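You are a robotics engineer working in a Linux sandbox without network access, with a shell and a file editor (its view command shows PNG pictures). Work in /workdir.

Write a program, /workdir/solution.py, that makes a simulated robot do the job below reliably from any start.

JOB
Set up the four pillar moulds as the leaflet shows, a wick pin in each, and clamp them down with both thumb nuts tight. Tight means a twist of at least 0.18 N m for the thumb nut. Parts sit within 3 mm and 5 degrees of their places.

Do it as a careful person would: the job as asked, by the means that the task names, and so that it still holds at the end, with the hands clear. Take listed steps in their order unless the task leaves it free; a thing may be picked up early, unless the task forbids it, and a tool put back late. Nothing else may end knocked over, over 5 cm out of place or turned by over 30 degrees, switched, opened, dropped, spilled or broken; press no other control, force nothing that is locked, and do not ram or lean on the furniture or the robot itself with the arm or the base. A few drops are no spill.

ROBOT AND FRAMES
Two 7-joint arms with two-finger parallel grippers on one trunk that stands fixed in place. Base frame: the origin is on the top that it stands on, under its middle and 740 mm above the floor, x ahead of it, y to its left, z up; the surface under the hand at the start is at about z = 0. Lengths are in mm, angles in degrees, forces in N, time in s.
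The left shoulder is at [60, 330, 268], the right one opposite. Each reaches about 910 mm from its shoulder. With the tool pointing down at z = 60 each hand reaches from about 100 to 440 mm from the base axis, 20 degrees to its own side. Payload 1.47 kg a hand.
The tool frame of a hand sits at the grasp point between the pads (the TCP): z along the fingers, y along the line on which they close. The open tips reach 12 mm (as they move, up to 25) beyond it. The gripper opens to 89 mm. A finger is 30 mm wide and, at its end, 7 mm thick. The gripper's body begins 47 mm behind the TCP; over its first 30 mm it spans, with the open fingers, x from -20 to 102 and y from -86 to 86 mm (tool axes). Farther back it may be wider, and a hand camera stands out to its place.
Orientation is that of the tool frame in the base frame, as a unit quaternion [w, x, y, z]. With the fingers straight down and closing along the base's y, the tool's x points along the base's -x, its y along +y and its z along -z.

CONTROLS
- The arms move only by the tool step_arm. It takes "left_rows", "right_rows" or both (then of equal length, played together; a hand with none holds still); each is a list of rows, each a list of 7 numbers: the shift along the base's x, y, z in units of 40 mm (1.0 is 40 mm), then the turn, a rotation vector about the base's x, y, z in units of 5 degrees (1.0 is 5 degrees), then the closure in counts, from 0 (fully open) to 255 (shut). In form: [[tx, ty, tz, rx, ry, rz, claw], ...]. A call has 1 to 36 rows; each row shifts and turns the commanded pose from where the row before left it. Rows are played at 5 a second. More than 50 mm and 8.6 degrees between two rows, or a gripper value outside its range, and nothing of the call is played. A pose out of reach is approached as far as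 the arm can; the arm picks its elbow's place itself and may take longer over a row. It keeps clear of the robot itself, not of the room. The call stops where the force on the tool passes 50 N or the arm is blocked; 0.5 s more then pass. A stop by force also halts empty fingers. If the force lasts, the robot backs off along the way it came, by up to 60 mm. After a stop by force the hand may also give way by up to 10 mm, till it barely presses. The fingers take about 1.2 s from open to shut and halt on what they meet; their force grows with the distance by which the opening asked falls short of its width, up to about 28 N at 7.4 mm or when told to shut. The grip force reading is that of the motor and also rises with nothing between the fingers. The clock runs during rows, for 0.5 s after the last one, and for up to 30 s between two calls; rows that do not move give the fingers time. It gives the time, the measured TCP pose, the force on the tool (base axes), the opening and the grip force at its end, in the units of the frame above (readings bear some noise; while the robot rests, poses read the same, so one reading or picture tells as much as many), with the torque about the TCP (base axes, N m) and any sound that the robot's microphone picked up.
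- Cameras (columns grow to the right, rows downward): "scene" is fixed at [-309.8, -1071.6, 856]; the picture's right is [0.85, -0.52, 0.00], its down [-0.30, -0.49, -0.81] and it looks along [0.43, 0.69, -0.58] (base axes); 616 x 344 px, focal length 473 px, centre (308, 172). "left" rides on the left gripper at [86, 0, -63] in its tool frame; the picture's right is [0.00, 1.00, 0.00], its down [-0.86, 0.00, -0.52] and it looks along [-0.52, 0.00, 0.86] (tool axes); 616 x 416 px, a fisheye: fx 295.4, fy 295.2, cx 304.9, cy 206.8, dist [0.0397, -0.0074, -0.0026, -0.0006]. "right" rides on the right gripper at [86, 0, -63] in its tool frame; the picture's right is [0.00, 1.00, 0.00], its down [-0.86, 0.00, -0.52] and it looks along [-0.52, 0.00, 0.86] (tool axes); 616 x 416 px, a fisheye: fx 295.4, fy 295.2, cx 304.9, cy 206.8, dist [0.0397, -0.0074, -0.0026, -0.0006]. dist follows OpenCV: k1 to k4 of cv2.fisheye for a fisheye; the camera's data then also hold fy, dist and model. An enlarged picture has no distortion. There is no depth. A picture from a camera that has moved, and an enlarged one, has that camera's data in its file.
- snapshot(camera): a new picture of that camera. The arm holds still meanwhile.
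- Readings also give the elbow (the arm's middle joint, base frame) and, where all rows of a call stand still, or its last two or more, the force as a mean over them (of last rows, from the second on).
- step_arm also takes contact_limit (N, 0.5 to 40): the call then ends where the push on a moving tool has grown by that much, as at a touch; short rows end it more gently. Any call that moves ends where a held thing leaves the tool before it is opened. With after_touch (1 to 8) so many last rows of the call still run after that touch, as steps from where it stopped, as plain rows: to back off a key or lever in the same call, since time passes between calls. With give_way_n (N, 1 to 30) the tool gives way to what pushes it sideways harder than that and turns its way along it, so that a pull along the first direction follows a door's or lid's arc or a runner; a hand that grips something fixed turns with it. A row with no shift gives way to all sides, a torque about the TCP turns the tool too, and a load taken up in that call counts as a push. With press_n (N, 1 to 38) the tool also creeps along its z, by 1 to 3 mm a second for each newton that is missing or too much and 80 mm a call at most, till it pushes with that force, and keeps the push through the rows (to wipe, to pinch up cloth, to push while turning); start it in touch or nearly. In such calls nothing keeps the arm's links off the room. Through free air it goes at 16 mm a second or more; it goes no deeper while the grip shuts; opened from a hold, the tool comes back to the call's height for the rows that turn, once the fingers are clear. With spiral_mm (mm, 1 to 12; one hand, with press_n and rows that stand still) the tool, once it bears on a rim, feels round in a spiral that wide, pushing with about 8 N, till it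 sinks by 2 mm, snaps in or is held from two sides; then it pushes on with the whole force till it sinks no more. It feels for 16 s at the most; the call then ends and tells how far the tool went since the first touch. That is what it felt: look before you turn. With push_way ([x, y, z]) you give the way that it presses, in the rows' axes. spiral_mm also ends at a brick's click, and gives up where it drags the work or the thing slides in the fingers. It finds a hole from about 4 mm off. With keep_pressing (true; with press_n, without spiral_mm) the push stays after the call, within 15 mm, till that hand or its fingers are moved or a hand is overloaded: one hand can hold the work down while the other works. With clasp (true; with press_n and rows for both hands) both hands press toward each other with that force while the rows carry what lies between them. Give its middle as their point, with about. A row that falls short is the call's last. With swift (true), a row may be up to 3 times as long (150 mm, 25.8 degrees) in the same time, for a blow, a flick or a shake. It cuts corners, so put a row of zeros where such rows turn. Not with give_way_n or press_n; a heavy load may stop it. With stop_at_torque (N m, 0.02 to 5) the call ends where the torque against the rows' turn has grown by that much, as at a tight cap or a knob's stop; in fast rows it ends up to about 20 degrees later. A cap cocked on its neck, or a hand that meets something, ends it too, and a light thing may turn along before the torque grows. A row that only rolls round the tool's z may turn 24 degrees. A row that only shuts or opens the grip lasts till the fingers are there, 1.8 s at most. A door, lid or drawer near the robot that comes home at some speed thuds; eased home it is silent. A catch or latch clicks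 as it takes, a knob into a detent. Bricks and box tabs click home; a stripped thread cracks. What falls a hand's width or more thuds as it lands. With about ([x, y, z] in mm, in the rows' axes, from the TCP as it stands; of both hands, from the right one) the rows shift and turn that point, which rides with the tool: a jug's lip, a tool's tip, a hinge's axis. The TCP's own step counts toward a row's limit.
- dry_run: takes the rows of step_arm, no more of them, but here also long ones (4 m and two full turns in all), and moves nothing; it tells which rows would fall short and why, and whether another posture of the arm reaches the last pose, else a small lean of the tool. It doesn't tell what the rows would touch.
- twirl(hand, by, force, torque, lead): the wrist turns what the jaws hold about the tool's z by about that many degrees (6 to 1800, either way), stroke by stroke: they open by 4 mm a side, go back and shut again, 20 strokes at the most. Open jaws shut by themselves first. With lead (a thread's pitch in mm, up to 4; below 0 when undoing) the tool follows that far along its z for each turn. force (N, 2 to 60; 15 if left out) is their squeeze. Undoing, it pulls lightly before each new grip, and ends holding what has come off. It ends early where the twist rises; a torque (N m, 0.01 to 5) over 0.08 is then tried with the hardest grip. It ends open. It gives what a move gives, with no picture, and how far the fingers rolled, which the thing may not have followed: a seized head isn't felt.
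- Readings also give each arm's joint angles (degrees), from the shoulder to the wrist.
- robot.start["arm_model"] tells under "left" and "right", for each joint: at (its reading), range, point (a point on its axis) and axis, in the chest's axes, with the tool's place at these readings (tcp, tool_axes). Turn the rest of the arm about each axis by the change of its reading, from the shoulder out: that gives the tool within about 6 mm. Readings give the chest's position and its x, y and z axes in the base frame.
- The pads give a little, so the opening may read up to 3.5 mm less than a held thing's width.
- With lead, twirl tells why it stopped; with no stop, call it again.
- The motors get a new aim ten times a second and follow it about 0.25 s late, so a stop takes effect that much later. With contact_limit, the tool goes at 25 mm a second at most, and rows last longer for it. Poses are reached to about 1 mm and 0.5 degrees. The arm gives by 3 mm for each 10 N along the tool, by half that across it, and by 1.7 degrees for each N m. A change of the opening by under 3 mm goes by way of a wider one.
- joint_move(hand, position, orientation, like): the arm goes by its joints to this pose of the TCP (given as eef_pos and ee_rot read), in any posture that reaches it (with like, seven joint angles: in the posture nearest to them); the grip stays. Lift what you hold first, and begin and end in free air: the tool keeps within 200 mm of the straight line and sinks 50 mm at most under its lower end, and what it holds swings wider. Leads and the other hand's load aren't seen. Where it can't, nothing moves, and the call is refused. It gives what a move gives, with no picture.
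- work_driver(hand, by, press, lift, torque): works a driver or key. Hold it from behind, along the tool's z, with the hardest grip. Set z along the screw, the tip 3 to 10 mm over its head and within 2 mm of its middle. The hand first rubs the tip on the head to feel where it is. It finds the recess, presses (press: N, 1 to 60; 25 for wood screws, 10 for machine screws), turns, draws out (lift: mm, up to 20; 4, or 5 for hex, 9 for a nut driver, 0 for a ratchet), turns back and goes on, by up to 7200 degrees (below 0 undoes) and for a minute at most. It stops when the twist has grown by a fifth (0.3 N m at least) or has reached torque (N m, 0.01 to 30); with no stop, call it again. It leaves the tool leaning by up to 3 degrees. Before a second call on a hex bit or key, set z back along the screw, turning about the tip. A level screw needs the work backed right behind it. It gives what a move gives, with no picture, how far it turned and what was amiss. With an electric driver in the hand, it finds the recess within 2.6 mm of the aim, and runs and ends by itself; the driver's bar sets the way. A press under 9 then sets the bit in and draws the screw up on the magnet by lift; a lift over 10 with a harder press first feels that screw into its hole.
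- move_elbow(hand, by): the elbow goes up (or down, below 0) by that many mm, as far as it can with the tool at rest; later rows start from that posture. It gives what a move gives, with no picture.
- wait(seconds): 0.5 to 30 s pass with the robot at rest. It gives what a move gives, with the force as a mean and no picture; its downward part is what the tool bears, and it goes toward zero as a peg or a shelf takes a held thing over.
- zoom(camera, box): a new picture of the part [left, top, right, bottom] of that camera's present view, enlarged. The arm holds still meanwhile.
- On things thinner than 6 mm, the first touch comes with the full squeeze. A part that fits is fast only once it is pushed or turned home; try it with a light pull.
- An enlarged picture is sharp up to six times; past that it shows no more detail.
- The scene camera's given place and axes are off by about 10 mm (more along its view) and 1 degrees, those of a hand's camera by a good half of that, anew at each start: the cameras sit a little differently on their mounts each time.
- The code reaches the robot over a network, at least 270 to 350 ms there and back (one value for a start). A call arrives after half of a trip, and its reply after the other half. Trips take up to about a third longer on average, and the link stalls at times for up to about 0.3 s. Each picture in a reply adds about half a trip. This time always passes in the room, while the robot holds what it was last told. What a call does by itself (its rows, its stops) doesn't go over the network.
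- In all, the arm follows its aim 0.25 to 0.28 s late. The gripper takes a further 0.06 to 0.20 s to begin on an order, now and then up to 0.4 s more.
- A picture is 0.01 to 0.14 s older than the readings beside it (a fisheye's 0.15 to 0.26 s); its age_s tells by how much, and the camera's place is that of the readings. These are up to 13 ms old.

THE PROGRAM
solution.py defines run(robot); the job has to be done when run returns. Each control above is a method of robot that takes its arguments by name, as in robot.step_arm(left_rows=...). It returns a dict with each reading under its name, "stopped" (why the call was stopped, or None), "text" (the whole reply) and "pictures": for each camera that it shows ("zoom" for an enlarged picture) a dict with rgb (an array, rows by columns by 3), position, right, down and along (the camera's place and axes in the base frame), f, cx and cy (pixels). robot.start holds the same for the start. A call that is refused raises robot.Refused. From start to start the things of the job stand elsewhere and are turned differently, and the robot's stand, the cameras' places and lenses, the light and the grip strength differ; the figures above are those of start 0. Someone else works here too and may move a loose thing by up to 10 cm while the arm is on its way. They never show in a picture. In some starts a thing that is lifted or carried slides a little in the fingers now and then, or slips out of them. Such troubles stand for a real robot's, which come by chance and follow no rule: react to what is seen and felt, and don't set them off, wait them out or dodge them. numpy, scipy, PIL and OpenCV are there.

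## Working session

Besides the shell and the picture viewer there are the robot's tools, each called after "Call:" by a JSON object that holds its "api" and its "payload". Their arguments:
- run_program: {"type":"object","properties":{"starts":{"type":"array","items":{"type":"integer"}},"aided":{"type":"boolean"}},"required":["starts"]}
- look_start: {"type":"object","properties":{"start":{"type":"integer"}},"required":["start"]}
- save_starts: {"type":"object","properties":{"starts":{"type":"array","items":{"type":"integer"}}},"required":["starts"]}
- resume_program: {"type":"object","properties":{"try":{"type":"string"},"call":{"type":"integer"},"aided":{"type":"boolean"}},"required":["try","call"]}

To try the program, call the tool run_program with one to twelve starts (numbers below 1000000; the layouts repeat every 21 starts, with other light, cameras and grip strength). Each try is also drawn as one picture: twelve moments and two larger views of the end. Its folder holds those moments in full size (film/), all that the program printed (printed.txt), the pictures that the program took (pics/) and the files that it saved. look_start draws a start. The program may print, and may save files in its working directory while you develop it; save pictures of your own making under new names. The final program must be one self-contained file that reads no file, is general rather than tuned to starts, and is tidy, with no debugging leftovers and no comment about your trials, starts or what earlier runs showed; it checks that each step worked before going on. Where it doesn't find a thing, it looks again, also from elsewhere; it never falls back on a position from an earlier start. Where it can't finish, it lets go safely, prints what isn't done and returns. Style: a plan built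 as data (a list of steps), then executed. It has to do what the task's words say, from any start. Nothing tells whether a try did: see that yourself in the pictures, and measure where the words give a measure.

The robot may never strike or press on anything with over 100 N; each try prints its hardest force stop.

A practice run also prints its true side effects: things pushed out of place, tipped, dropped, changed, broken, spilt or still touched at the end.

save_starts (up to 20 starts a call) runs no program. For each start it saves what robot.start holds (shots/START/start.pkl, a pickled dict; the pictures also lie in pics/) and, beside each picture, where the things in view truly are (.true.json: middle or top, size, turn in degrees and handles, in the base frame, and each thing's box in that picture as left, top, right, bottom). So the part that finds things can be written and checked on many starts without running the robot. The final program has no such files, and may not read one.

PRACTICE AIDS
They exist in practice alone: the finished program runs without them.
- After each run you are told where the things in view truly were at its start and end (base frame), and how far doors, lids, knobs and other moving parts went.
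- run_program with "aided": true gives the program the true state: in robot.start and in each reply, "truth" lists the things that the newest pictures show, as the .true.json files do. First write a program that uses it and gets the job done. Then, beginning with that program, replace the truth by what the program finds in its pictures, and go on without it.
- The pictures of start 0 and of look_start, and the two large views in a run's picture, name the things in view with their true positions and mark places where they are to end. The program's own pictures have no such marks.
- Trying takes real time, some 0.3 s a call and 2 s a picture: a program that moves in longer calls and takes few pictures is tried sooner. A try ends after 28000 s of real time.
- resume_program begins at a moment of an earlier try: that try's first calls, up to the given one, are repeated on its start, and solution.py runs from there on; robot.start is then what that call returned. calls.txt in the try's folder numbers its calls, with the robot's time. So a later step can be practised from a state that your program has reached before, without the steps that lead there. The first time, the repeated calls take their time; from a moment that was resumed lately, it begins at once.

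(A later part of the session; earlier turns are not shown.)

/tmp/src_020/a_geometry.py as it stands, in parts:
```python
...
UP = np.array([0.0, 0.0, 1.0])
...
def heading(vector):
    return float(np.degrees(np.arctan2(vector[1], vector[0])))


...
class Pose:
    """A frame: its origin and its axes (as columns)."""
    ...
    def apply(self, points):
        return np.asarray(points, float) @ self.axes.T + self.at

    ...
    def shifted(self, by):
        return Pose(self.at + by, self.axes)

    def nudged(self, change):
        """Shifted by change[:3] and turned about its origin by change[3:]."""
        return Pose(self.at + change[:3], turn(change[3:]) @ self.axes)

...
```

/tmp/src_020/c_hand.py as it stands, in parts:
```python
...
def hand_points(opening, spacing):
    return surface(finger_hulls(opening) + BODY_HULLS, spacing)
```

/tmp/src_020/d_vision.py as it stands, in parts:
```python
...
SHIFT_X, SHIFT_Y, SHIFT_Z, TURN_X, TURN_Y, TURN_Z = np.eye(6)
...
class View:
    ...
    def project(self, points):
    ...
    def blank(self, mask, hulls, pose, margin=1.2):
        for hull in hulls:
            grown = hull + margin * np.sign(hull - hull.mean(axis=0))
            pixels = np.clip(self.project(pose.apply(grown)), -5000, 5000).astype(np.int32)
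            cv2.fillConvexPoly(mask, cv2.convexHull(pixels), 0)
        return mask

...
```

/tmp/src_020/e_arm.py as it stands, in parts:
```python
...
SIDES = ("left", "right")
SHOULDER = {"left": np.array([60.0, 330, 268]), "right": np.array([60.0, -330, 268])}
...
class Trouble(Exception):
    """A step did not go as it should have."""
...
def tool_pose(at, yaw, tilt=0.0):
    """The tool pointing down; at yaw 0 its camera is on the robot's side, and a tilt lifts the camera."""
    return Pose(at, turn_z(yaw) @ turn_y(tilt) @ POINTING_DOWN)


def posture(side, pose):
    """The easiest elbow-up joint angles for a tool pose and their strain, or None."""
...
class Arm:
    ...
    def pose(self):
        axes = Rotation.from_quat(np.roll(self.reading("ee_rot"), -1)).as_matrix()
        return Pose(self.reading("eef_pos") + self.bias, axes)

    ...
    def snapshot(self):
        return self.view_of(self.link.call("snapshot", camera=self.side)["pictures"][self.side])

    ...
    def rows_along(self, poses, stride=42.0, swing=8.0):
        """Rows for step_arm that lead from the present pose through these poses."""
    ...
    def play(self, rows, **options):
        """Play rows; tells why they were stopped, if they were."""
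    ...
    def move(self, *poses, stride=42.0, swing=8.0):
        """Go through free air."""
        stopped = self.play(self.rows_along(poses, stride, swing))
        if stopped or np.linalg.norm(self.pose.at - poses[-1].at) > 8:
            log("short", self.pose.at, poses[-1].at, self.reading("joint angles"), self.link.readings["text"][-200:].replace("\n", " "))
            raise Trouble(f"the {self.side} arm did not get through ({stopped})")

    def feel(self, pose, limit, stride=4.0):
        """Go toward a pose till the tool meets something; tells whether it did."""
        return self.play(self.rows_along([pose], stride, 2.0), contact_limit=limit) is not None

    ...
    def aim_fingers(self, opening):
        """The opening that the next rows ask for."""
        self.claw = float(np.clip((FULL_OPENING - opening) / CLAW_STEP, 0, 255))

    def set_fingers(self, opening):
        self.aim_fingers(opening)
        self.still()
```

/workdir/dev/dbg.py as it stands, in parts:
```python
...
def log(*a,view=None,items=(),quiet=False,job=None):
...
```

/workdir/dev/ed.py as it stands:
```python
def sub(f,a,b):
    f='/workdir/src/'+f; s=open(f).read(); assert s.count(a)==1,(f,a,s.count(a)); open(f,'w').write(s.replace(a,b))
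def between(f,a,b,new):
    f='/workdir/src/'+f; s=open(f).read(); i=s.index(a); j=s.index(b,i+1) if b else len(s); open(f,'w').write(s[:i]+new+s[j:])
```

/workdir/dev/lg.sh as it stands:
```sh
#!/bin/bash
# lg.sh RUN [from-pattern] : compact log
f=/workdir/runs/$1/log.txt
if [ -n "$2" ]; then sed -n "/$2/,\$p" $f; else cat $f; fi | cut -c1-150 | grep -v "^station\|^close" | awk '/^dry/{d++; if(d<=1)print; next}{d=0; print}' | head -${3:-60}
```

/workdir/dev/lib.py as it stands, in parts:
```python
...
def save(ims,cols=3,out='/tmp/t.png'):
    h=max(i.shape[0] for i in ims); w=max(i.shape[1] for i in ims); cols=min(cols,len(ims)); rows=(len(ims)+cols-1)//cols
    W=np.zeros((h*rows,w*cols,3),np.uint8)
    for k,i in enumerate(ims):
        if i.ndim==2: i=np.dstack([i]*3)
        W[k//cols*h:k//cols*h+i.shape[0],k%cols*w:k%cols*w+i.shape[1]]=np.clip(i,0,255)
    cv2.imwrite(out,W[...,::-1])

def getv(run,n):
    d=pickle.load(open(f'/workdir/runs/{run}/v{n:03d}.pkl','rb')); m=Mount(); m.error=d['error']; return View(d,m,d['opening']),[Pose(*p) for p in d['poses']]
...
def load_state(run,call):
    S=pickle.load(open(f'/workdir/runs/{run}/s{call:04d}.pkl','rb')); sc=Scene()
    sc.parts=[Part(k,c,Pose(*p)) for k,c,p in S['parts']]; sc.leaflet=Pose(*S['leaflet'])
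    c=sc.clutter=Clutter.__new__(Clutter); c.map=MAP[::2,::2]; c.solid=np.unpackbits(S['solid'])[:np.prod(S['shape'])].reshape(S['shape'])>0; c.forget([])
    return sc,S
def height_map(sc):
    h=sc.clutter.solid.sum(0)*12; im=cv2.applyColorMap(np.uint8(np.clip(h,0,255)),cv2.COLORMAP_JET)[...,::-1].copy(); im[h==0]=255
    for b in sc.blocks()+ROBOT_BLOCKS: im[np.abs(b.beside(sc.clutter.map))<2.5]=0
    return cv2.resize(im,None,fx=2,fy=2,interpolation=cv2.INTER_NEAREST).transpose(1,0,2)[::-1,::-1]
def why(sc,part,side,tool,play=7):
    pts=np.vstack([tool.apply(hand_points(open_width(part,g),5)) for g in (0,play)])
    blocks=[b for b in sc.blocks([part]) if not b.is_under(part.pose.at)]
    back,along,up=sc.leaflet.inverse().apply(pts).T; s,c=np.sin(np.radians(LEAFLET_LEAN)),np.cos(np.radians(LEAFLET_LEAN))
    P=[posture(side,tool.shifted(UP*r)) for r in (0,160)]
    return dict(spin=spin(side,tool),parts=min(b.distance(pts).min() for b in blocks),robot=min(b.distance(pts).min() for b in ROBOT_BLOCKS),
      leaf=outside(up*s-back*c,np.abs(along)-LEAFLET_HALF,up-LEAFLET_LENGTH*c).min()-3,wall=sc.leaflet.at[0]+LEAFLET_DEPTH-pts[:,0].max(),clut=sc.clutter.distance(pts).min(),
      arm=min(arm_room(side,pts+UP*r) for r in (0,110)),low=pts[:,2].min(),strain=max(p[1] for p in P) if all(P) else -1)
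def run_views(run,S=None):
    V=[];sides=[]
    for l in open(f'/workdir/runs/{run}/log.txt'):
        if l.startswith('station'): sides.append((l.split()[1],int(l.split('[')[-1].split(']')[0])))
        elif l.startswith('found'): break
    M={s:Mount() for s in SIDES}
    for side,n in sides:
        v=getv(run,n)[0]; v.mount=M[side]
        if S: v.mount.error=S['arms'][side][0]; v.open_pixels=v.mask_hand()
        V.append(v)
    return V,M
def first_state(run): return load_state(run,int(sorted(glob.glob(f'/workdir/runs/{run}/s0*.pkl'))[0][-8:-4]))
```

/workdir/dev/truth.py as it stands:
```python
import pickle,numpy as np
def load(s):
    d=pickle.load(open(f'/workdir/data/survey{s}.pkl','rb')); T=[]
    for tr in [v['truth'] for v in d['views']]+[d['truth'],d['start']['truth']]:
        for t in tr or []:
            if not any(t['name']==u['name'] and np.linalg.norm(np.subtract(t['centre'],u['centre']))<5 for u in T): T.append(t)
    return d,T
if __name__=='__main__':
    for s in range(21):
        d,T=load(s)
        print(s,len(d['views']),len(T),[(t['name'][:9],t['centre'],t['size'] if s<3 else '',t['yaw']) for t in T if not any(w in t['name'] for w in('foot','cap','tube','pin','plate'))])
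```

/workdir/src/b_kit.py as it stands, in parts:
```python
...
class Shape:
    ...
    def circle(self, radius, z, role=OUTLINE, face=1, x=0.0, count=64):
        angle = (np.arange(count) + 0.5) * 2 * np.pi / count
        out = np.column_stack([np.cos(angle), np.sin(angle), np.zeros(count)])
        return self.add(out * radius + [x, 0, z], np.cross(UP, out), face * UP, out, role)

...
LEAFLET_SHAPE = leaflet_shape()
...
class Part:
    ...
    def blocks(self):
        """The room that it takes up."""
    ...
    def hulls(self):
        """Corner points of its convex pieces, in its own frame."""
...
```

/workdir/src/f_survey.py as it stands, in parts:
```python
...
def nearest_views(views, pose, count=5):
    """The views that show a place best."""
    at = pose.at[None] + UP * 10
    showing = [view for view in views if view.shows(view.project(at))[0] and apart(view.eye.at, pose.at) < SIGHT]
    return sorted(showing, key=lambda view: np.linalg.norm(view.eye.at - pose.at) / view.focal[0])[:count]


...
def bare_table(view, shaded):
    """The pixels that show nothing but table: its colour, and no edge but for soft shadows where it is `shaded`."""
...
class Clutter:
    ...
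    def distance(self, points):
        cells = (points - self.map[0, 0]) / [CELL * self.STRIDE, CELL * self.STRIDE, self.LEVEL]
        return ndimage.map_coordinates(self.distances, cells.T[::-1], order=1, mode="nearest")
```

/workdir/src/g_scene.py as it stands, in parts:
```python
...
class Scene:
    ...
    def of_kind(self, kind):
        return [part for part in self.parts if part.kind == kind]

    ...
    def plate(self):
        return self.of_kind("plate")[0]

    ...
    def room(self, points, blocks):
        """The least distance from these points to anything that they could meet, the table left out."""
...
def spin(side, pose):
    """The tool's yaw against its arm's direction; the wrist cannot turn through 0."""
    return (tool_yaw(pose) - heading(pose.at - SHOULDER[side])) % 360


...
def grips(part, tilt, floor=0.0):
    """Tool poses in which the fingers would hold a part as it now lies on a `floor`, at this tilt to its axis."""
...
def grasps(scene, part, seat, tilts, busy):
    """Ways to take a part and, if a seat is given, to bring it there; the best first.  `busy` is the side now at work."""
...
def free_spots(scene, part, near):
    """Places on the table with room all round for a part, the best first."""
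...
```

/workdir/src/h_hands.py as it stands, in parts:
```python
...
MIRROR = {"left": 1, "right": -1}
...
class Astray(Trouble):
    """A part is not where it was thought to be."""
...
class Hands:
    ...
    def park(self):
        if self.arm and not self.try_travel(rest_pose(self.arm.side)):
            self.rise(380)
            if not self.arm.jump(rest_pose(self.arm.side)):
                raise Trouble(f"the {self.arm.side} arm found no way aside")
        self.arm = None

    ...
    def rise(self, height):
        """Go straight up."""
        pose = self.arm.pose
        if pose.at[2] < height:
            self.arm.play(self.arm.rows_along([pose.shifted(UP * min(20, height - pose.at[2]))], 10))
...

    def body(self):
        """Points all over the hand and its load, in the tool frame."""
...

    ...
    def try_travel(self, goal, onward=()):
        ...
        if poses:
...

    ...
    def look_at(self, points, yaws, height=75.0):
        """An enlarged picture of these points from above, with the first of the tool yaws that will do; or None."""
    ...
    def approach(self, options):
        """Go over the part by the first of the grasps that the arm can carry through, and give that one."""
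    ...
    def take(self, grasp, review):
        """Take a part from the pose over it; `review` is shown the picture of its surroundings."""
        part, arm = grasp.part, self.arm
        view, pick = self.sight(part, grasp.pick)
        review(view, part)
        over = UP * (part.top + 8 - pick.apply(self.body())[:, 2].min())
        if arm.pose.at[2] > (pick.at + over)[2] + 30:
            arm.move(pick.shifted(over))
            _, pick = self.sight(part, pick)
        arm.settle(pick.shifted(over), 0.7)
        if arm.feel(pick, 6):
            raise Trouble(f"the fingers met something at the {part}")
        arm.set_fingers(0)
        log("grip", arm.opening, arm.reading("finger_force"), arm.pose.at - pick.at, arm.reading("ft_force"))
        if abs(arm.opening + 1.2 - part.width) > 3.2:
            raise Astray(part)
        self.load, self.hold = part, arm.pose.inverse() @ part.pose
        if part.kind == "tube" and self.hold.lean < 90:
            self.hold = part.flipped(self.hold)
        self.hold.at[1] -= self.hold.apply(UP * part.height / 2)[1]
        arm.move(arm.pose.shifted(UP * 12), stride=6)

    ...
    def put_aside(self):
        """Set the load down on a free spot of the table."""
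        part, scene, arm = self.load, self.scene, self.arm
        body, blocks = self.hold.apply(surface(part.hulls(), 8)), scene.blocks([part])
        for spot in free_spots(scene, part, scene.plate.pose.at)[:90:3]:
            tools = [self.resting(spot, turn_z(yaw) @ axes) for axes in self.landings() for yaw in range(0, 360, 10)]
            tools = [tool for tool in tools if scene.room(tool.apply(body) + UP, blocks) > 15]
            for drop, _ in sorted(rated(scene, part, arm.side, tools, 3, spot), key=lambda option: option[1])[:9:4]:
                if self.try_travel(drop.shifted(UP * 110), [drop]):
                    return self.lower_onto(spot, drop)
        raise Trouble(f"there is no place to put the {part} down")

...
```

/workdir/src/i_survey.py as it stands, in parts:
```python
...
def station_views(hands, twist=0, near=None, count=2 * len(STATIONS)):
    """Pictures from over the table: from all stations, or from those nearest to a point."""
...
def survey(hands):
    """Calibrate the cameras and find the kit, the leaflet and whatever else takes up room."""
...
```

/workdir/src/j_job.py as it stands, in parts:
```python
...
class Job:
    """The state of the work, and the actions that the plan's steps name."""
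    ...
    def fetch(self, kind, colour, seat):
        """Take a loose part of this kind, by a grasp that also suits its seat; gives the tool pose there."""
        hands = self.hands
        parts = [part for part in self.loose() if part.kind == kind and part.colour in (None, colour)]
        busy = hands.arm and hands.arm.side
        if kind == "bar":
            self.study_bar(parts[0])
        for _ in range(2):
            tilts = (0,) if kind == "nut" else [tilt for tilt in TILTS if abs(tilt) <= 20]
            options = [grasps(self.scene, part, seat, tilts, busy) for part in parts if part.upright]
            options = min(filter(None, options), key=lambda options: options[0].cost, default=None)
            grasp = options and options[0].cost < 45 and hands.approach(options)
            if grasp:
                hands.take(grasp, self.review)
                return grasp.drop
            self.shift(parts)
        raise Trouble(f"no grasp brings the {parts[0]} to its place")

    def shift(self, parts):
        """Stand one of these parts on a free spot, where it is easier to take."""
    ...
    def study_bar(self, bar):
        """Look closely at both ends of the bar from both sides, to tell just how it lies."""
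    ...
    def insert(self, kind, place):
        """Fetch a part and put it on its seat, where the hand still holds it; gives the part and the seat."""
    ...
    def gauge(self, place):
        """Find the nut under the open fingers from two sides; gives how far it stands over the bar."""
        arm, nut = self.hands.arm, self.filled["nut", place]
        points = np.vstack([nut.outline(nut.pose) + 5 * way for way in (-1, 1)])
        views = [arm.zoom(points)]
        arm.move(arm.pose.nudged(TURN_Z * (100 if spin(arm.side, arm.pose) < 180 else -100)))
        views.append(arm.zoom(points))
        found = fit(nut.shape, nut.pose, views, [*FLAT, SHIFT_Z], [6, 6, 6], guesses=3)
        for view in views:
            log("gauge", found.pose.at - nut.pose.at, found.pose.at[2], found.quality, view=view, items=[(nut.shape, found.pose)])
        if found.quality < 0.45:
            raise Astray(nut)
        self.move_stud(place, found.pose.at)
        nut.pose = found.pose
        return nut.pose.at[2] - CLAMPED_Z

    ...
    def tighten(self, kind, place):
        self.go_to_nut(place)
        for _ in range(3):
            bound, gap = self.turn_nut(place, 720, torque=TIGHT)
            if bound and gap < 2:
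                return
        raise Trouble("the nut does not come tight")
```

```bash
cd /workdir; cat > /tmp/e.py <<'E'
import sys; sys.path.insert(0,'dev')
from ed import *
sub('j_job.py','arm.move(arm.pose.nudged(TURN_Z * (100 if spin(arm.side, arm.pose) < 180 else -100)))','arm.play(arm.rows_along([arm.pose.nudged(TURN_Z * (100 if spin(arm.side, arm.pose) < 180 else -100))]))')
sub('h_hands.py','''        if arm.feel(pick, 6):
            raise Trouble(f"the fingers met something at the {part}")
''','''        if arm.feel(pick, 6):
            if arm.pose.at[2] > pick.at[2] + 2.5:
                raise Astray(part)
            arm.move(arm.pose.shifted(0.5 * UP))
''')
sub('h_hands.py','''            tools = [tool for tool in tools if scene.room(tool.apply(body) + UP, blocks) > 15]
''','''            tools = [tool for tool in tools if tool.apply(body)[:, 2].min() < 9 and scene.room(tool.apply(body) + UP, blocks) > 15]
''')
sub('j_job.py','''        if kind == "bar":
            self.study_bar(parts[0])
        for _ in range(2):
''','''        for _ in range(3):
            if kind == "bar":
                self.study_bar(parts[0])
''')
E
python3 /tmp/e.py
cat > dev/x_drop.py <<'E'

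def run(robot):
    job=Job(robot); hands=job.hands; sc=job.scene
    survey(hands); log("STEP",job=job)
    bar=sc.of_kind("bar")[0]
    try:
        for _ in range(2):
            job.study_bar(bar)
            if bar.upright: break
            job.shift([bar]); log("shifted",bar.pose.at,view=hands.arm.snapshot())
    except Trouble as t:
        log("TROUBLE",t)
        if hands.load: return
    rng=np.random.default_rng(int(abs(robot.start["left_ft_force"][0]*1000+sc.plate.pose.at[1]*77)))
    todo=[]
    for kind in ("foot","cap","pin","tube","nut"):
        P=sc.of_kind(kind); todo+=[(P[i],k) for k,i in enumerate(rng.permutation(len(P))[:2])]
    for part,k in todo:
        try:
            flip=k==1 and part.kind in ("foot","cap","nut")
            opts=grasps(sc,part,None,(40,) if flip else (0,),hands.arm and hands.arm.side)
            g=opts and hands.approach(opts)
            if not g: log("skip",part); continue
            hands.take(g,lambda *a:None); arm=hands.arm
            spots=free_spots(sc,part,np.array([300,250*MIRROR[arm.side],0]))
            if k==1 and part.kind=="pin": spots=[sc.plate.pose.apply([rng.uniform(-80,80),rng.uniform(-30,30),0])]+spots
            done=False
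            for spot in spots[:40:2]:
                for yaw in rng.permutation(np.arange(0,360,30)):
                    tool=tool_pose(0*UP,yaw,-80 if flip else rng.uniform(-6,6))
                    tool=tool.shifted(spot+UP*152-(tool@hands.hold).at)
                    if 20<spin(arm.side,tool)<340 and posture(arm.side,tool) and sc.room(tool.apply(hands.body()),sc.blocks([part]))>12 and hands.try_travel(tool):
                        done=True; break
                if done: break
            if not done: log("no spot",part); hands.put_aside(); continue
            arm.aim_fingers(89); v=rng.normal(size=2)*0.25
            arm.play([[v[0],v[1],0.05,0,0,0,arm.claw]]*5); hands.load=None
            part.pose=Pose(spot); log("dropped",part,flip,spot,hands.link.readings.get("heard"))
            hands.rise(260)
            pts=spot+np.array([[60,60,0],[-60,-60,0],[60,-60,0],[-60,60,0]]); y0=heading(spot-SHOULDER[arm.side])
            for a in (60,180,300):
                view=hands.look_at(pts,[y0+a,y0+a+25,y0+a-25],240)
                if view: log("fallen",part,view=view)
        except Trouble as t:
            log("TROUBLE",t); hands.load=None; hands.arm.set_fingers(89); hands.rise(260)
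    log("STEP",job=job)
    station_views(hands); hands.park()
E
dev/build.sh dev/dbg.py dev/x_drop.py
```

```text
2063 solution.py
```

Call:
{"api": "run_program", "payload": {"starts": [2,16,17,18,20]}}

```text
start 2: the program ran to its end; ended at 634 s after 316 calls; force stops 0; side effects: carousel fir tipped; carousel fir was pushed out of place; picture: runs/021_start2/film.png
truly, at the start (base frame, mm): mould base plate middle [252.0, 67.0, 70.0], turned -90.0 degrees; wick pin middle [262.0, -205.0, 50.0], turned -74.0 degrees; widest mould tube middle [472.0, 347.0, 45.0], turned -61.0 degrees; red centring cap middle [132.0, 114.0, 7.0], turned 63.0 degrees; yellow mould foot middle [179.0, 356.0, 10.0], turned 6.0 degrees; wick pin middle [341.0, -199.0, 50.0], turned -112.0 degrees; wide mould tube middle [298.0, 311.0, 45.0], turned -158.0 degrees; yellow centring cap middle [131.0, -64.0, 7.0], turned 112.0 degrees; green mould foot middle [22.0, 225.0, 10.0], turned -32.0 degrees; wick pin middle [389.0, -131.0, 50.0], turned -102.0 degrees; slim mould tube middle [369.0, 401.0, 45.0], turned -58.0 degrees; green centring cap middle [218.0, -279.0, 7.0], turned -107.0 degrees; blue mould foot middle [438.0, 272.0, 10.0], turned 96.0 degrees; wick pin middle [341.0, -259.0, 50.0], turned -58.0 degrees; slimmest mould tube middle [161.0, 261.0, 45.0], turned 104.0 degrees; blue centring cap middle [434.0, -285.0, 7.0], turned 64.0 degrees
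truly, at the end (base frame, mm): mould base plate middle [252.0, 67.0, 70.0], turned -90.0 degrees; red mould foot middle [98.0, 460.0, 10.0], turned -56.0 degrees; wick pin middle [262.0, -205.0, 50.0], turned -74.0 degrees; widest mould tube middle [472.0, 347.0, 45.0], turned -61.0 degrees; red centring cap middle [296.0, -341.0, 7.0], turned -40.0 degrees; yellow mould foot middle [178.0, 356.0, 10.0], turned 6.0 degrees; wick pin middle [341.0, -199.0, 50.0], turned -112.0 degrees; wide mould tube middle [232.0, 342.0, 26.0], turned -57.0 degrees; yellow centring cap middle [389.0, 313.0, 7.0], turned 14.0 degrees; green mould foot middle [22.0, 225.0, 10.0], turned -32.0 degrees; wick pin middle [259.0, 337.0, 7.0], turned 136.0 degrees; slim mould tube middle [456.0, 399.0, 18.0], turned -74.0 degrees; green centring cap middle [218.0, -279.0, 7.0], turned -107.0 degrees; blue mould foot middle [379.0, -493.0, 10.0], turned 156.0 degrees; wick pin middle [263.0, 77.0, 20.0], turned -9.0 degrees; slimmest mould tube middle [161.0, 261.0, 45.0], turned 104.0 degrees

start 16: the program ran to its end; ended at 849 s after 394 calls; force stops 0; side effects: none; picture: runs/021_start16/film.png
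truly, at the start (base frame, mm): mould base plate middle [376.0, 129.0, 70.0], turned -90.0 degrees; red mould foot middle [380.0, 362.0, 10.0], turned 7.0 degrees; wick pin middle [456.0, -137.0, 50.0], turned -82.0 degrees; widest mould tube middle [645.0, 366.0, 45.0], turned -49.0 degrees; red centring cap middle [280.0, -134.0, 7.0], turned -62.0 degrees; yellow mould foot middle [282.0, 515.0, 10.0], turned -12.0 degrees; wick pin middle [441.0, -228.0, 50.0], turned -83.0 degrees; wide mould tube middle [185.0, 363.0, 45.0], turned -59.0 degrees; yellow centring cap middle [659.0, -188.0, 7.0], turned -166.0 degrees; green mould foot middle [139.0, 51.0, 10.0], turned -38.0 degrees; wick pin middle [497.0, -100.0, 50.0], turned -98.0 degrees; slim mould tube middle [295.0, 407.0, 45.0], turned -15.0 degrees; green centring cap middle [277.0, -15.0, 7.0], turned -76.0 degrees; blue mould foot middle [247.0, 173.0, 10.0], turned -90.0 degrees; wick pin middle [514.0, -210.0, 50.0], turned -67.0 degrees; slimmest mould tube middle [252.0, 288.0, 45.0], turned -34.0 degrees
truly, at the end (base frame, mm): mould base plate middle [376.0, 129.0, 70.0], turned -90.0 degrees; red mould foot middle [302.0, -334.0, 10.0], turned 164.0 degrees; wick pin middle [456.0, -137.0, 50.0], turned -82.0 degrees; widest mould tube middle [346.0, 218.0, 39.0], turned 64.0 degrees; red centring cap middle [280.0, -134.0, 7.0], turned -62.0 degrees; yellow mould foot middle [282.0, 515.0, 10.0], turned -12.0 degrees; wick pin middle [415.0, 403.0, 7.0], turned -47.0 degrees; wide mould tube middle [185.0, 363.0, 45.0], turned -59.0 degrees; yellow centring cap middle [659.0, -188.0, 7.0], turned -166.0 degrees; green mould foot middle [179.0, 58.0, 10.0], turned -14.0 degrees;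 wick pin middle [426.0, 106.0, 18.0], turned -56.0 degrees; slim mould tube middle [295.0, 407.0, 45.0], turned -15.0 degrees; green centring cap middle [105.0, -73.0, 7.0], turned -84.0 degrees; blue mould foot middle [247.0, 173.0, 10.0], turned -90.0 degrees; wick pin middle [514.0, -210.0, 50.0], turned -67.0 degrees; slimmest mould tube middle [514.0, -387.0, 15.0], turned -157.0 degrees

start 17: the program ran to its end; ended at 750 s after 380 calls; force stops 0; side effects: none; picture: runs/021_start17/film.png
truly, at the start (base frame, mm): mould base plate middle [374.0, 147.0, 70.0], turned -92.0 degrees; red mould foot middle [365.0, 496.0, 10.0], turned -116.0 degrees; wick pin middle [404.0, -152.0, 50.0], turned -62.0 degrees; widest mould tube middle [477.0, 391.0, 45.0], turned 115.0 degrees; red centring cap middle [310.0, -143.0, 7.0], turned -21.0 degrees; yellow mould foot middle [177.0, 157.0, 10.0], turned -142.0 degrees; wick pin middle [431.0, -227.0, 50.0], turned -78.0 degrees; wide mould tube middle [519.0, 467.0, 45.0], turned 68.0 degrees; yellow centring cap middle [170.0, -66.0, 7.0], turned 147.0 degrees; green mould foot middle [598.0, 399.0, 10.0], turned -34.0 degrees; wick pin middle [444.0, -98.0, 50.0], turned -60.0 degrees; slim mould tube middle [375.0, 374.0, 45.0], turned 84.0 degrees; green centring cap middle [288.0, -323.0, 7.0], turned -140.0 degrees; blue mould foot middle [198.0, 290.0, 10.0], turned 77.0 degrees; wick pin middle [552.0, -197.0, 50.0], turned -64.0 degrees; slimmest mould tube middle [387.0, -90.0, 45.0], turned 97.0 degrees
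truly, at the end (base frame, mm): mould base plate middle [374.0, 147.0, 70.0], turned -92.0 degrees; red mould foot middle [365.0, 497.0, 10.0], turned -116.0 degrees; wick pin middle [404.0, -152.0, 50.0], turned -62.0 degrees; widest mould tube middle [437.0, 330.0, 24.0], turned 75.0 degrees; red centring cap middle [256.0, -177.0, 7.0], turned -142.0 degrees; yellow mould foot middle [177.0, 157.0, 10.0], turned -142.0 degrees; wick pin middle [431.0, -227.0, 50.0], turned -78.0 degrees; wide mould tube middle [519.0, 467.0, 45.0], turned 68.0 degrees; yellow centring cap middle [170.0, -66.0, 7.0], turned 147.0 degrees; green mould foot middle [252.0, 379.0, 10.0], turned 131.0 degrees; wick pin middle [285.0, 135.0, 7.0], turned -174.0 degrees; slim mould tube middle [314.0, 435.0, 18.0], turned -107.0 degrees; green centring cap middle [288.0, -323.0, 7.0], turned -140.0 degrees; blue mould foot middle [198.0, 290.0, 10.0], turned 77.0 degrees; wick pin middle [384.0, 207.0, 66.0], turned 69.0 degrees; slimmest mould tube middle [358.0, -382.0, 15.0], turned -63.0 degrees

start 18: the program ran to its end; ended at 692 s after 341 calls; force stops 0; side effects: none; picture: runs/021_start18/film.png
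truly, at the start (base frame, mm): mould base plate middle [387.0, 89.0, 70.0], turned -87.0 degrees; red mould foot middle [270.0, 241.0, 10.0], turned -93.0 degrees; wick pin middle [370.0, -148.0, 50.0], turned -118.0 degrees; widest mould tube middle [402.0, 334.0, 45.0], turned 49.0 degrees; red centring cap middle [250.0, -121.0, 7.0], turned 115.0 degrees; yellow mould foot middle [162.0, 267.0, 10.0], turned -58.0 degrees; wick pin middle [422.0, -236.0, 50.0], turned -77.0 degrees; wide mould tube middle [533.0, 462.0, 45.0], turned -135.0 degrees; yellow centring cap middle [286.0, 26.0, 7.0], turned -105.0 degrees; green mould foot middle [277.0, 159.0, 10.0], turned 54.0 degrees; wick pin middle [455.0, -165.0, 50.0], turned -78.0 degrees; slim mould tube middle [497.0, 389.0, 45.0], turned 12.0 degrees; green centring cap middle [642.0, -217.0, 7.0], turned -164.0 degrees; blue mould foot middle [255.0, 515.0, 10.0], turned 6.0 degrees; wick pin middle [483.0, -89.0, 50.0], turned -70.0 degrees; slimmest mould tube middle [95.0, 125.0, 45.0], turned -15.0 degrees
truly, at the end (base frame, mm): mould base plate middle [387.0, 89.0, 70.0], turned -87.0 degrees; red mould foot middle [222.0, 325.0, 10.0], turned -171.0 degrees; wick pin middle [370.0, -148.0, 50.0], turned -118.0 degrees; widest mould tube middle [402.0, 334.0, 45.0], turned 49.0 degrees; red centring cap middle [220.0, -95.0, 7.0], turned 6.0 degrees; yellow mould foot middle [162.0, 267.0, 10.0], turned -58.0 degrees; wick pin middle [492.0, -315.0, 7.0], turned 93.0 degrees; wide mould tube middle [533.0, 462.0, 45.0], turned -135.0 degrees; yellow centring cap middle [286.0, 26.0, 7.0], turned -105.0 degrees; green mould foot middle [277.0, 159.0, 10.0], turned 54.0 degrees; wick pin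 middle [455.0, -165.0, 50.0], turned -78.0 degrees; slim mould tube middle [300.0, 325.0, 18.0], turned -39.0 degrees; green centring cap middle [642.0, -217.0, 7.0], turned -164.0 degrees; blue mould foot middle [255.0, 515.0, 10.0], turned 6.0 degrees; wick pin middle [353.0, 137.0, 66.0], turned -172.0 degrees; slimmest mould tube middle [95.0, 125.0, 45.0], turned -15.0 degrees

start 20: the program ran to its end; ended at 638 s after 308 calls; force stops 0; side effects: none; picture: runs/021_start20/film.png
truly, at the start (base frame, mm): mould base plate middle [379.0, -83.0, 70.0], turned -93.0 degrees; wick pin middle [430.0, -304.0, 50.0], turned -68.0 degrees; widest mould tube middle [468.0, 156.0, 45.0], turned -112.0 degrees; red centring cap middle [239.0, -423.0, 7.0], turned 52.0 degrees; yellow mould foot middle [379.0, 232.0, 10.0], turned -67.0 degrees; wick pin middle [366.0, -418.0, 50.0], turned -72.0 degrees; wide mould tube middle [577.0, 174.0, 45.0], turned 18.0 degrees; yellow centring cap middle [401.0, -520.0, 7.0], turned 136.0 degrees; green mould foot middle [142.0, 123.0, 10.0], turned -8.0 degrees; wick pin middle [494.0, -318.0, 50.0], turned -59.0 degrees; slim mould tube middle [575.0, 272.0, 45.0], turned 46.0 degrees; green centring cap middle [180.0, -142.0, 7.0], turned -137.0 degrees; blue mould foot middle [226.0, 286.0, 10.0], turned 133.0 degrees; wick pin middle [454.0, -404.0, 50.0], turned -64.0 degrees; slimmest mould tube middle [309.0, 124.0, 45.0], turned -99.0 degrees; blue centring cap middle [211.0, -231.0, 7.0], turned 75.0 degrees
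truly, at the end (base frame, mm): mould base plate middle [389.0, -78.0, 70.0], turned -90.0 degrees; red mould foot middle [133.0, 217.0, 10.0], turned 57.0 degrees; wick pin middle [430.0, -304.0, 50.0], turned -68.0 degrees; widest mould tube middle [468.0, 156.0, 45.0], turned -112.0 degrees; red centring cap middle [239.0, -423.0, 7.0], turned 52.0 degrees; yellow mould foot middle [338.0, -359.0, 10.0], turned 61.0 degrees; wick pin middle [394.0, -486.0, 7.0], turned 30.0 degrees; wide mould tube middle [577.0, 174.0, 45.0], turned 18.0 degrees; yellow centring cap middle [371.0, 216.0, 7.0], turned 28.0 degrees; green mould foot middle [103.0, 64.0, 10.0], turned -7.0 degrees; wick pin middle [427.0, -100.0, 19.0], turned 28.0 degrees; slim mould tube middle [229.0, 206.0, 45.0], turned -133.0 degrees; green centring cap middle [175.0, -125.0, 7.0], turned 32.0 degrees; blue mould foot middle [226.0, 286.0, 10.0], turned 133.0 degrees; wick pin middle [430.0, -462.0, 10.0], turned -30.0 degrees; slimmest mould tube middle [204.0, 24.0, 15.0], turned 129.0 degrees
```

```bash
cd /workdir; dev/lg.sh 021_start2 "^STEP" 200 | grep -v "^fallen\|^see\|^grip" | head -50 | cut -c1-140; for s in 16 17 18 20; do echo == $s; grep -E "^(study|dropped|TROUBLE|skip|no spot|shifted)" runs/021_start$s/log.txt | awk '/^study/{if(s++%4)next}1' | cut -c1-120; done
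```

```text
STEP call 81 t=178
study [342.87  81.63   8.86] 98.35 89.49 [0.64, 0.41, 0.41, 0.39, 0.84, 0.52, 0.42, 0.39] [025]
study [342.87  81.63   8.86] 98.35 89.49 [0.64, 0.41, 0.41, 0.39, 0.84, 0.52, 0.42, 0.39] [026]
study [342.87  81.63   8.86] 98.35 89.49 [0.64, 0.41, 0.41, 0.39, 0.84, 0.52, 0.42, 0.39] [027]
study [342.87  81.63   8.86] 98.35 89.49 [0.64, 0.41, 0.41, 0.39, 0.84, 0.52, 0.42, 0.39] [028]
TROUBLE the fingers cannot get at the bar 
dry 13 left hand would fall short: row 13 (row 13: joint 2, 4 at its end (1 is at the shoulder); short by 72.0 mm and 0.0 degrees; another p
skip red foot 
== blue foot left 41.16 -160.0 40.0 234.3 
dropped blue foot True [ 390. -390.    0.] thud 
== yellow cap left 0.18 -170.0 0.0 267.3 
dropped yellow cap False [390. 300.   0.] thud 
== red cap left 34.36 -30.0 40.0 314.2 
dropped red cap True [ 270. -390.    0.] thud 
== pin left 0.15 -120.0 0.0 345.6 
dropped pin False [270. 390.   0.] thud 
== pin left 0.14 -130.0 0.0 395.6 
dropped pin False [240.95  10.21   0.  ] thud 
== yellow tube left 0.55 -230.0 0.0 443.6 
dropped yellow tube False [270. 300.   0.] thud 
== green tube left 0.08 -200.0 0.0 481.6 
dropped green tube False [360. 390.   0.] thud 
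skip nut 
== nut left 68.85 -210.0 40.0 532.9 
TROUBLE the nut is not where it was 
STEP call 262 t=540
== 16
study [473.21 122.48  13.7 ] 81.81 0.17 [0.5, 0.98, 0.56, 0.57, 0.45, 0.51, 0.42, 0.34] [025]
dropped green foot False [180.  60.   0.] thud 
dropped red foot True [ 330. -300.    0.] thud 
dropped blue cap False [180. 240.   0.] thud 
dropped green cap True [180. -60.   0.] thud 
dropped pin False [360. 360.   0.] thud 
dropped pin False [359.28  94.24   0.  ] thud 
dropped blue tube False [ 480. -330.    0.] None 
dropped red tube False [270. 270.   0.] thud 
dropped nut False [480. 390.   0.] thud 
dropped nut True [ 210. -240.    0.] thud 
== 17
study [504.36  89.12  14.11] 88.23 0.33 [0.55, 0.98, 0.51, 0.49, 0.37, 0.49, 0.32, 0.31] [025]
skip blue foot 
dropped green foot True [240. 390.   0.] thud 
TROUBLE the blue cap is not where it was 
dropped red cap True [ 210. -210.    0.] thud 
dropped pin False [270. 210.   0.] thud 
dropped pin False [393.59 212.62   0.  ] thud 
dropped blue tube False [ 420. -360.    0.] thud 
dropped red tube False [510. 360.   0.] thud 
dropped nut False [180.  60.   0.] thud 
dropped nut True [ 510. -300.    0.] thud 
== 18
study [495.02 119.44  13.62] 86.93 0.33 [0.55, 0.98, 0.58, 0.57, 0.4, 0.5, 0.32, 0.33] [025]
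skip yellow foot 
dropped red foot True [270. 360.   0.] thud 
dropped red cap False [210. -90.   0.] thud 
dropped blue cap True [ 300. -270.    0.] thud 
dropped pin False [ 420. -330.    0.] thud 
dropped pin False [357.19 135.75   0.  ] thud 
dropped green tube False [270. 270.   0.] thud 
TROUBLE the left arm did not get through (None) 
dropped nut False [180. 150.   0.] thud 
TROUBLE the left arm did not get through (stopped in row 3 (left hand): the arm was blocked (forearm on something outsid
== 20
study [481.62 -72.67  13.84] 94.17 0.2 [0.47, 0.98, 0.55, 0.55, 0.41, 0.51, 0.36, 0.37] [025]
TROUBLE the green foot is not where it was 
dropped yellow foot True [ 330. -330.    0.] None 
dropped yellow cap False [360. 240.   0.] thud 
dropped green cap True [ 240. -120.    0.] thud 
dropped pin False [ 450. -390.    0.] thud 
dropped pin False [362.89 -46.33   0.  ] thud 
TROUBLE the right arm did not get through (None) 
dropped green tube False [240. 180.   0.] thud 
skip nut 
skip nut 
```

```bash
cd /workdir; grep -H -B3 "^short" runs/021_start{18,20}/log.txt | cut -c1-260; cat > /tmp/a.py <<'E'
import sys; sys.path.insert(0,'dev')
from lib import *
ims=[]
for s in (2,16,17,18,20):
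    run='021_start%d'%s; first=False
    for l in open(f'runs/{run}/log.txt'):
        if l.startswith('dropped'): first=True; flip='True' in l
        if l.startswith('fallen') and first:
            first=False; n=int(l.split('[')[-1].split(']')[0]); v=getv(run,n)[0]
            im=cv2.resize(v.rgb,(230,230),interpolation=cv2.INTER_AREA)
            cv2.putText(im,f"{s}:{n} {' '.join(l.split()[1:-1])}{' F' if flip else ''}",(3,14),0,.45,(255,255,0),1); ims.append(im)
save(ims,7)
E
python3 /tmp/a.py
```

```text
runs/021_start18/log.txt-dry 14 left hand would fall short: row 14 (row 14: the arm would meet the robot's body; short by 30.0 mm and 0.0 degrees; another posture of the arm reaches the last pose) 
runs/021_start18/log.txt-dry 14 left hand would fall short: row 14 (row 14: the arm would meet the robot's body; short by 28.0 mm and 0.0 degrees; another posture of the arm reaches the last pose) 
runs/021_start18/log.txt-dry 15 left hand would fall short: row 15 (row 15: the arm would meet the robot's body; short by 22.0 mm and 0.0 degrees; another posture of the arm reaches the last pose) 
runs/021_start18/log.txt:short [177.99 224.37 213.  ] [ 94.93 124.06 130.69] [-119.3   75.2  166.7  166.2  -12.8   88.4   84.2]  [-60.8, -377.2, 535.4] left joints allow a turn about the tool's z of: [100.0, -70.0] chest position: [0.2, 0.0, 267.9] chest axes:
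--
runs/021_start18/log.txt-== nut left 34.03 -40.0 40.0 582.9 
runs/021_start18/log.txt-see nut [0.14 0.88 0.  ] 0.62 [061]
runs/021_start18/log.txt-stopped stopped in row 3 (left hand): the arm was blocked (forearm on something outside); the commanded pose is now the measured one None 
runs/021_start18/log.txt:short [201.78  32.36  92.11] [195.52  34.2   52.69] [ -13.1   96.8   97.8  116.7  -54.7  115.  -104.4] 001, 1.0]] hardest press of base, trunk or arm so far: 39 N stops so far: 5 stopped in row 3 (left hand): the arm was blocked (forea
--
runs/021_start20/log.txt-dry 9 right hand would fall short: row 7, 8, 9 (row 7: joint 1 at its end (1 is at the shoulder); short by 30.0 mm and 9.0 degrees; another posture of the arm reaches the last pose) 
runs/021_start20/log.txt-dry 9 right hand would fall short: row 2, 3, 4, 5, 6, 7, 8, 9 (row 2: joint 1 at its end (1 is at the shoulder); short by 23.0 mm and 7.0 degrees; another posture of the arm reaches the last pose) 
runs/021_start20/log.txt-dry 13 right hand would fall short: row 5, 6, 7, 8, 9, 10, 11, 12, 13 (row 5: joint 1 at its end (1 is at the shoulder); short by 5.0 mm and 13.0 degrees; another posture of the arm reaches the last pose) 
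runs/021_start20/log.txt:short [267.01 134.02 239.77] [270.11 150.78 239.46] [175.4 -39.7 -90.  104.1 -40.7  79.2 164.6] er); short by 3.0 mm and 3.0 degrees) right joints allow a turn about the tool's z of: [10.0, -340.0] chest position: [-0.1, 0.0, 267.9] ch
```

View /tmp/t.png

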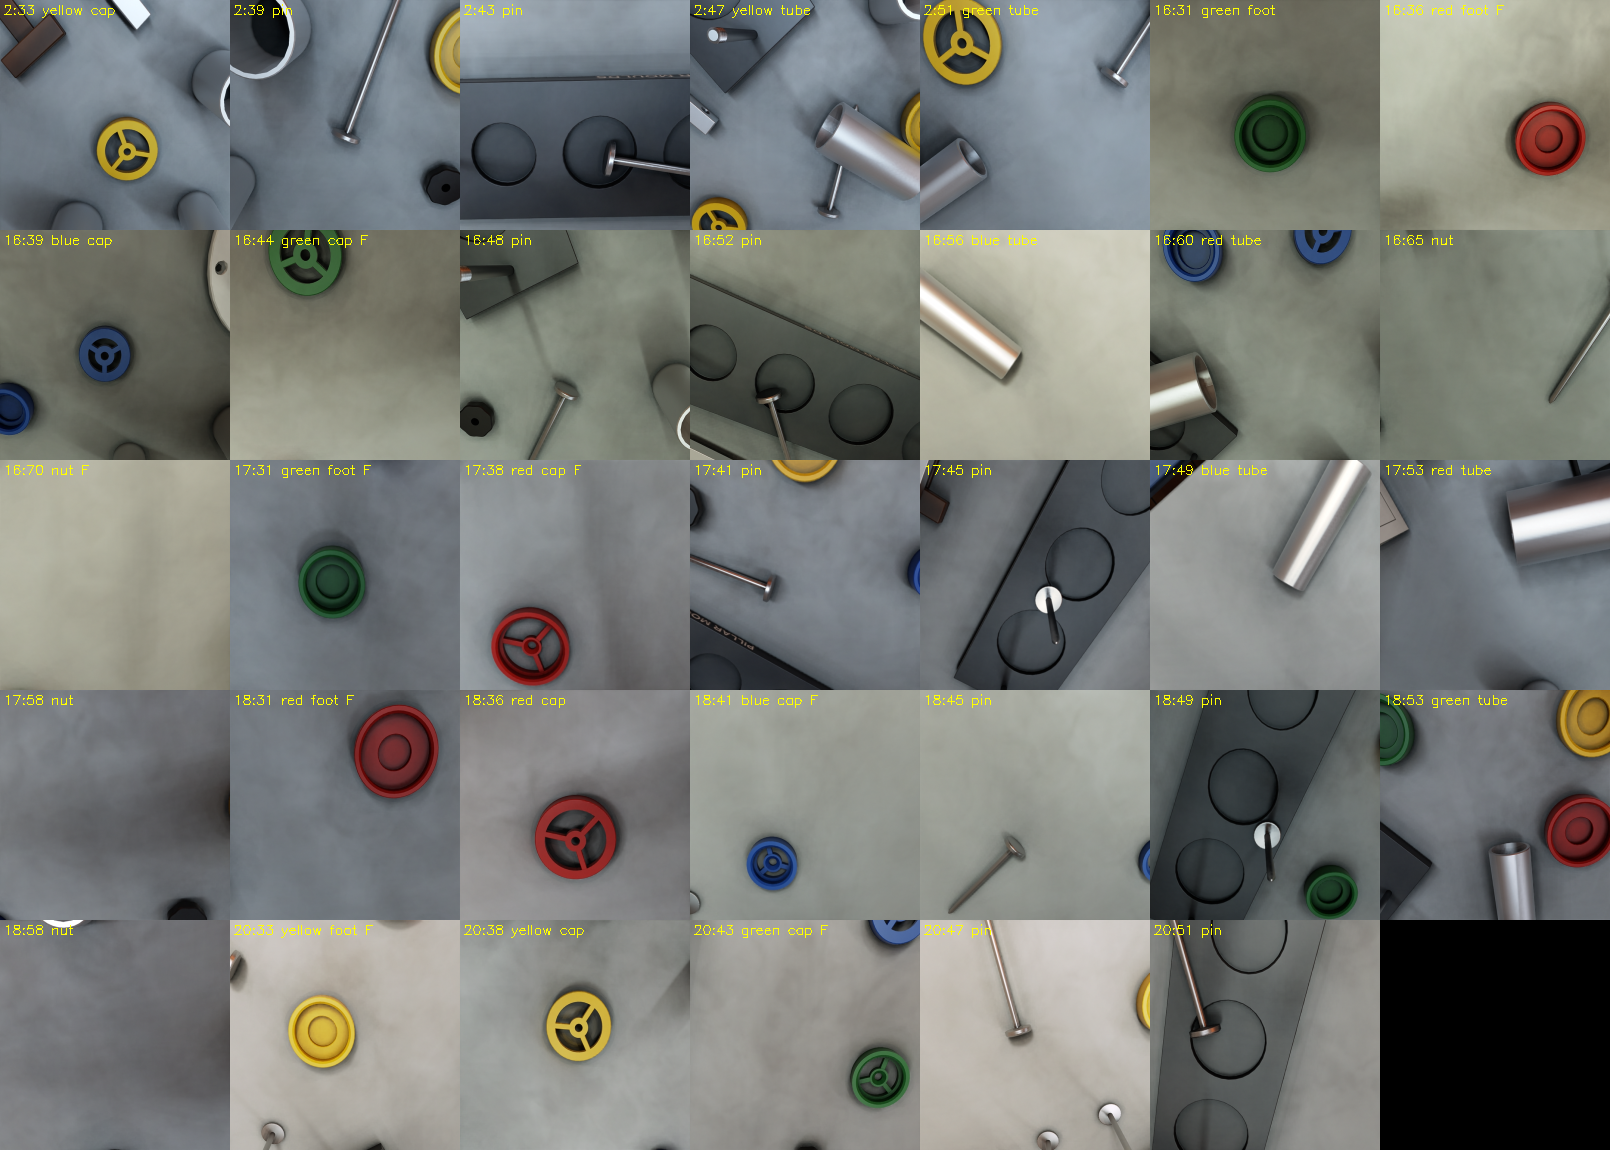

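```bash
cd /workdir; cat > /tmp/a.py <<'E'
import sys; sys.path.insert(0,'dev')
from lib import *
sc,S=load_state('021_start2',262)
bar=sc.of_kind('bar')[0]; print(bar.middle,bar.pose.yaw,bar.width,bar.upright)
for tilt in (0,20,-20):
  for side in SIDES:
    for t in grips(bar,tilt): print(tilt,side,{k:round(v) for k,v in why(sc,bar,side,t).items()})
sc,S=load_state('021_start2',81)
ims=[height_map(sc)[:420,:620]]
for n in (25,): ims.append(cv2.imread(f'runs/021_start2/o{n:03d}.jpg')[100:520,:,::-1])
for n in (50,52): ims.append(cv2.resize(cv2.imread(f'runs/021_start2/o{n:03d}.jpg')[...,::-1],None,fx=.68,fy=.68))
save(ims,2)
E
python3 /tmp/a.py
```

```text
[349.8   82.65   8.92] 98.34656214609298 14.0 False
0 left {'spin': 139, 'parts': 27, 'robot': 237, 'leaf': 70, 'wall': 236, 'clut': 0, 'arm': 234, 'low': 10, 'strain': 6}
0 left {'spin': 319, 'parts': 27, 'robot': 237, 'leaf': 70, 'wall': 236, 'clut': 0, 'arm': 219, 'low': 10, 'strain': 6}
0 right {'spin': 43, 'parts': 27, 'robot': 237, 'leaf': 70, 'wall': 236, 'clut': 0, 'arm': 189, 'low': 10, 'strain': 13}
0 right {'spin': 223, 'parts': 27, 'robot': 237, 'leaf': 70, 'wall': 236, 'clut': 0, 'arm': 174, 'low': 10, 'strain': 13}
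20 left {'spin': 138, 'parts': 26, 'robot': 200, 'leaf': 74, 'wall': 239, 'clut': 0, 'arm': 168, 'low': 10, 'strain': 81}
20 left {'spin': 320, 'parts': 28, 'robot': 237, 'leaf': 66, 'wall': 231, 'clut': 0, 'arm': 244, 'low': 10, 'strain': 35}
20 right {'spin': 43, 'parts': 26, 'robot': 200, 'leaf': 74, 'wall': 239, 'clut': 0, 'arm': 123, 'low': 10, 'strain': 18}
20 right {'spin': 224, 'parts': 28, 'robot': 237, 'leaf': 66, 'wall': 231, 'clut': 0, 'arm': 199, 'low': 10, 'strain': 76}
-20 left {'spin': 140, 'parts': 29, 'robot': 237, 'leaf': 66, 'wall': 231, 'clut': 0, 'arm': 249, 'low': 10, 'strain': 35}
-20 left {'spin': 318, 'parts': 27, 'robot': 201, 'leaf': 74, 'wall': 239, 'clut': 0, 'arm': 169, 'low': 10, 'strain': 81}
-20 right {'spin': 44, 'parts': 29, 'robot': 237, 'leaf': 66, 'wall': 231, 'clut': 0, 'arm': 227, 'low': 10, 'strain': 76}
-20 right {'spin': 223, 'parts': 27, 'robot': 201, 'leaf': 74, 'wall': 239, 'clut': 0, 'arm': 124, 'low': 10, 'strain': 18}
```

View /tmp/t.png

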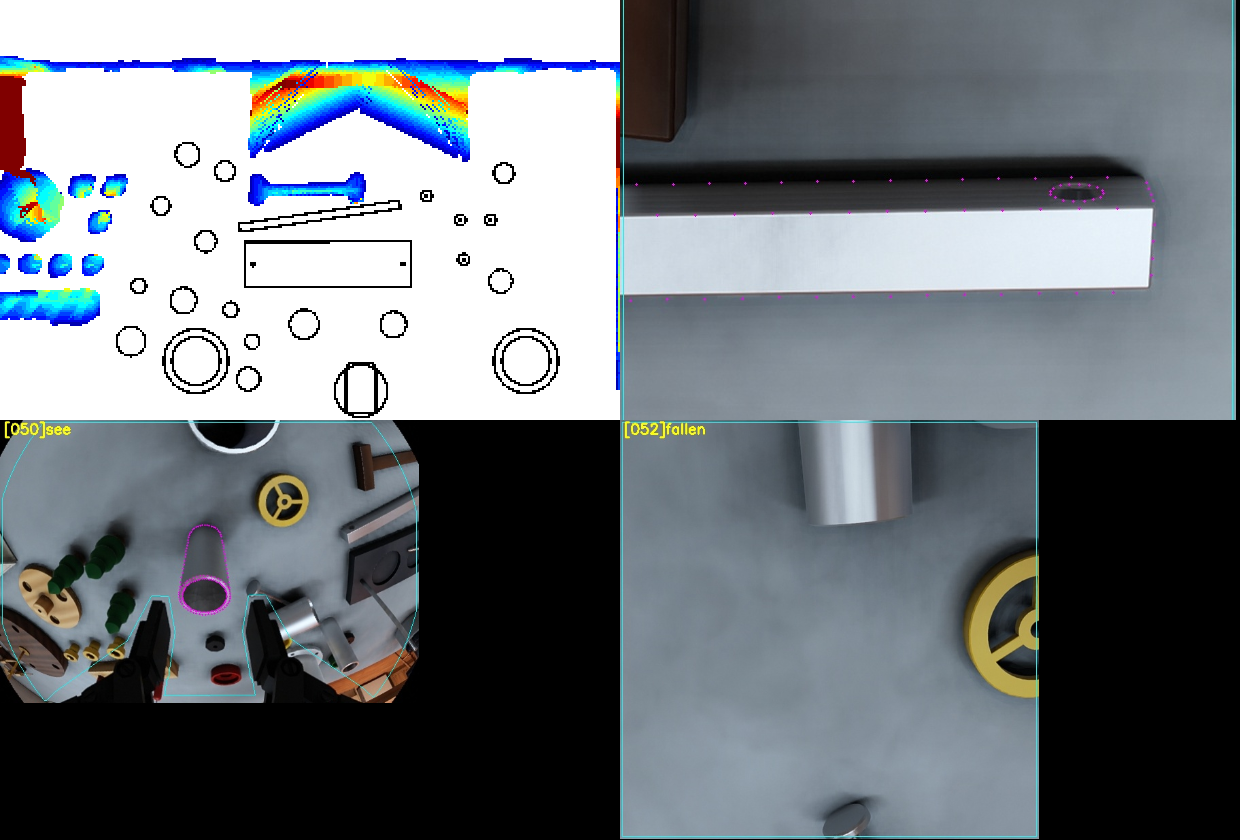

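```bash
cd /workdir; cat > /tmp/a.py <<'E'
import sys; sys.path.insert(0,'dev')
from lib import *
sc,S=load_state('021_start2',262)
bar=sc.of_kind('bar')[0]
t=grips(bar,0)[0]; pts=t.apply(hand_points(28,5)); d=sc.clutter.distance(pts); print(pts[d<3].min(0),pts[d<3].max(0))
h=sc.clutter.solid.sum(0); m=sc.clutter.map
sel=(np.abs(m[...,0]-380)<50)&(np.abs(m[...,1]-90)<70)
r,c=np.where(sel); print(m[r.min(),c.min()],m[r.max(),c.max()])
for row in h[r.min():r.max()+1:2,c.min():c.max()+1]: print(''.join('%x'%min(v,15) if v else '.' for v in row))
E
python3 /tmp/a.py
```

```text
[373.42   5.68  55.51] [404.44 108.94 128.36]
[332.  24.   0.] [428. 156.   0.]
.............11557664431.
...............7777531...
...............1887531...
...............1687531...
...............3587431...
...............2797531...
...............2696431...
...............2796431...
...............3796431...
...............3786431...
...............2696421...
...............399742....
...............399742....
...............389642....
...............59a652....
...............477542....
...............688552....
```

```bash
cd /workdir; cat > /tmp/a.py <<'E'
import sys; sys.path.insert(0,'dev')
from lib import *
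run='021_start2'
sc,S=first_state(run); V,_=run_views(run,S); ims=[]
for v in nearest_views(V,Pose([395,80,0]),4):
    rest=v.blank(np.ones_like(v.open_pixels), [LEAFLET_SHAPE.samples[:, 0]], sc.leaflet, 4); lit=np.ones_like(rest)
    for part in sc.parts:
        v.blank(rest, part.hulls(), part.pose, 5); v.blank(lit, [hull * [1, 1, 0] for hull in part.hulls()], part.pose, 30)
    b=bare_table(v,lit==0); im=v.rgb.copy().astype(float)
    im[(b>0)&(rest>0)]*=[.6,1.2,.6]; im[rest==0]*=[.6,.6,1.2]
    for z in (0,50,100): cv2.circle(im,tuple(int(x) for x in v.project(np.array([398,80.,z]))),2,(255,0,255),-1)
    ims.append(im)
save(ims,2)
E
python3 /tmp/a.py
```

```text
(no output)
```

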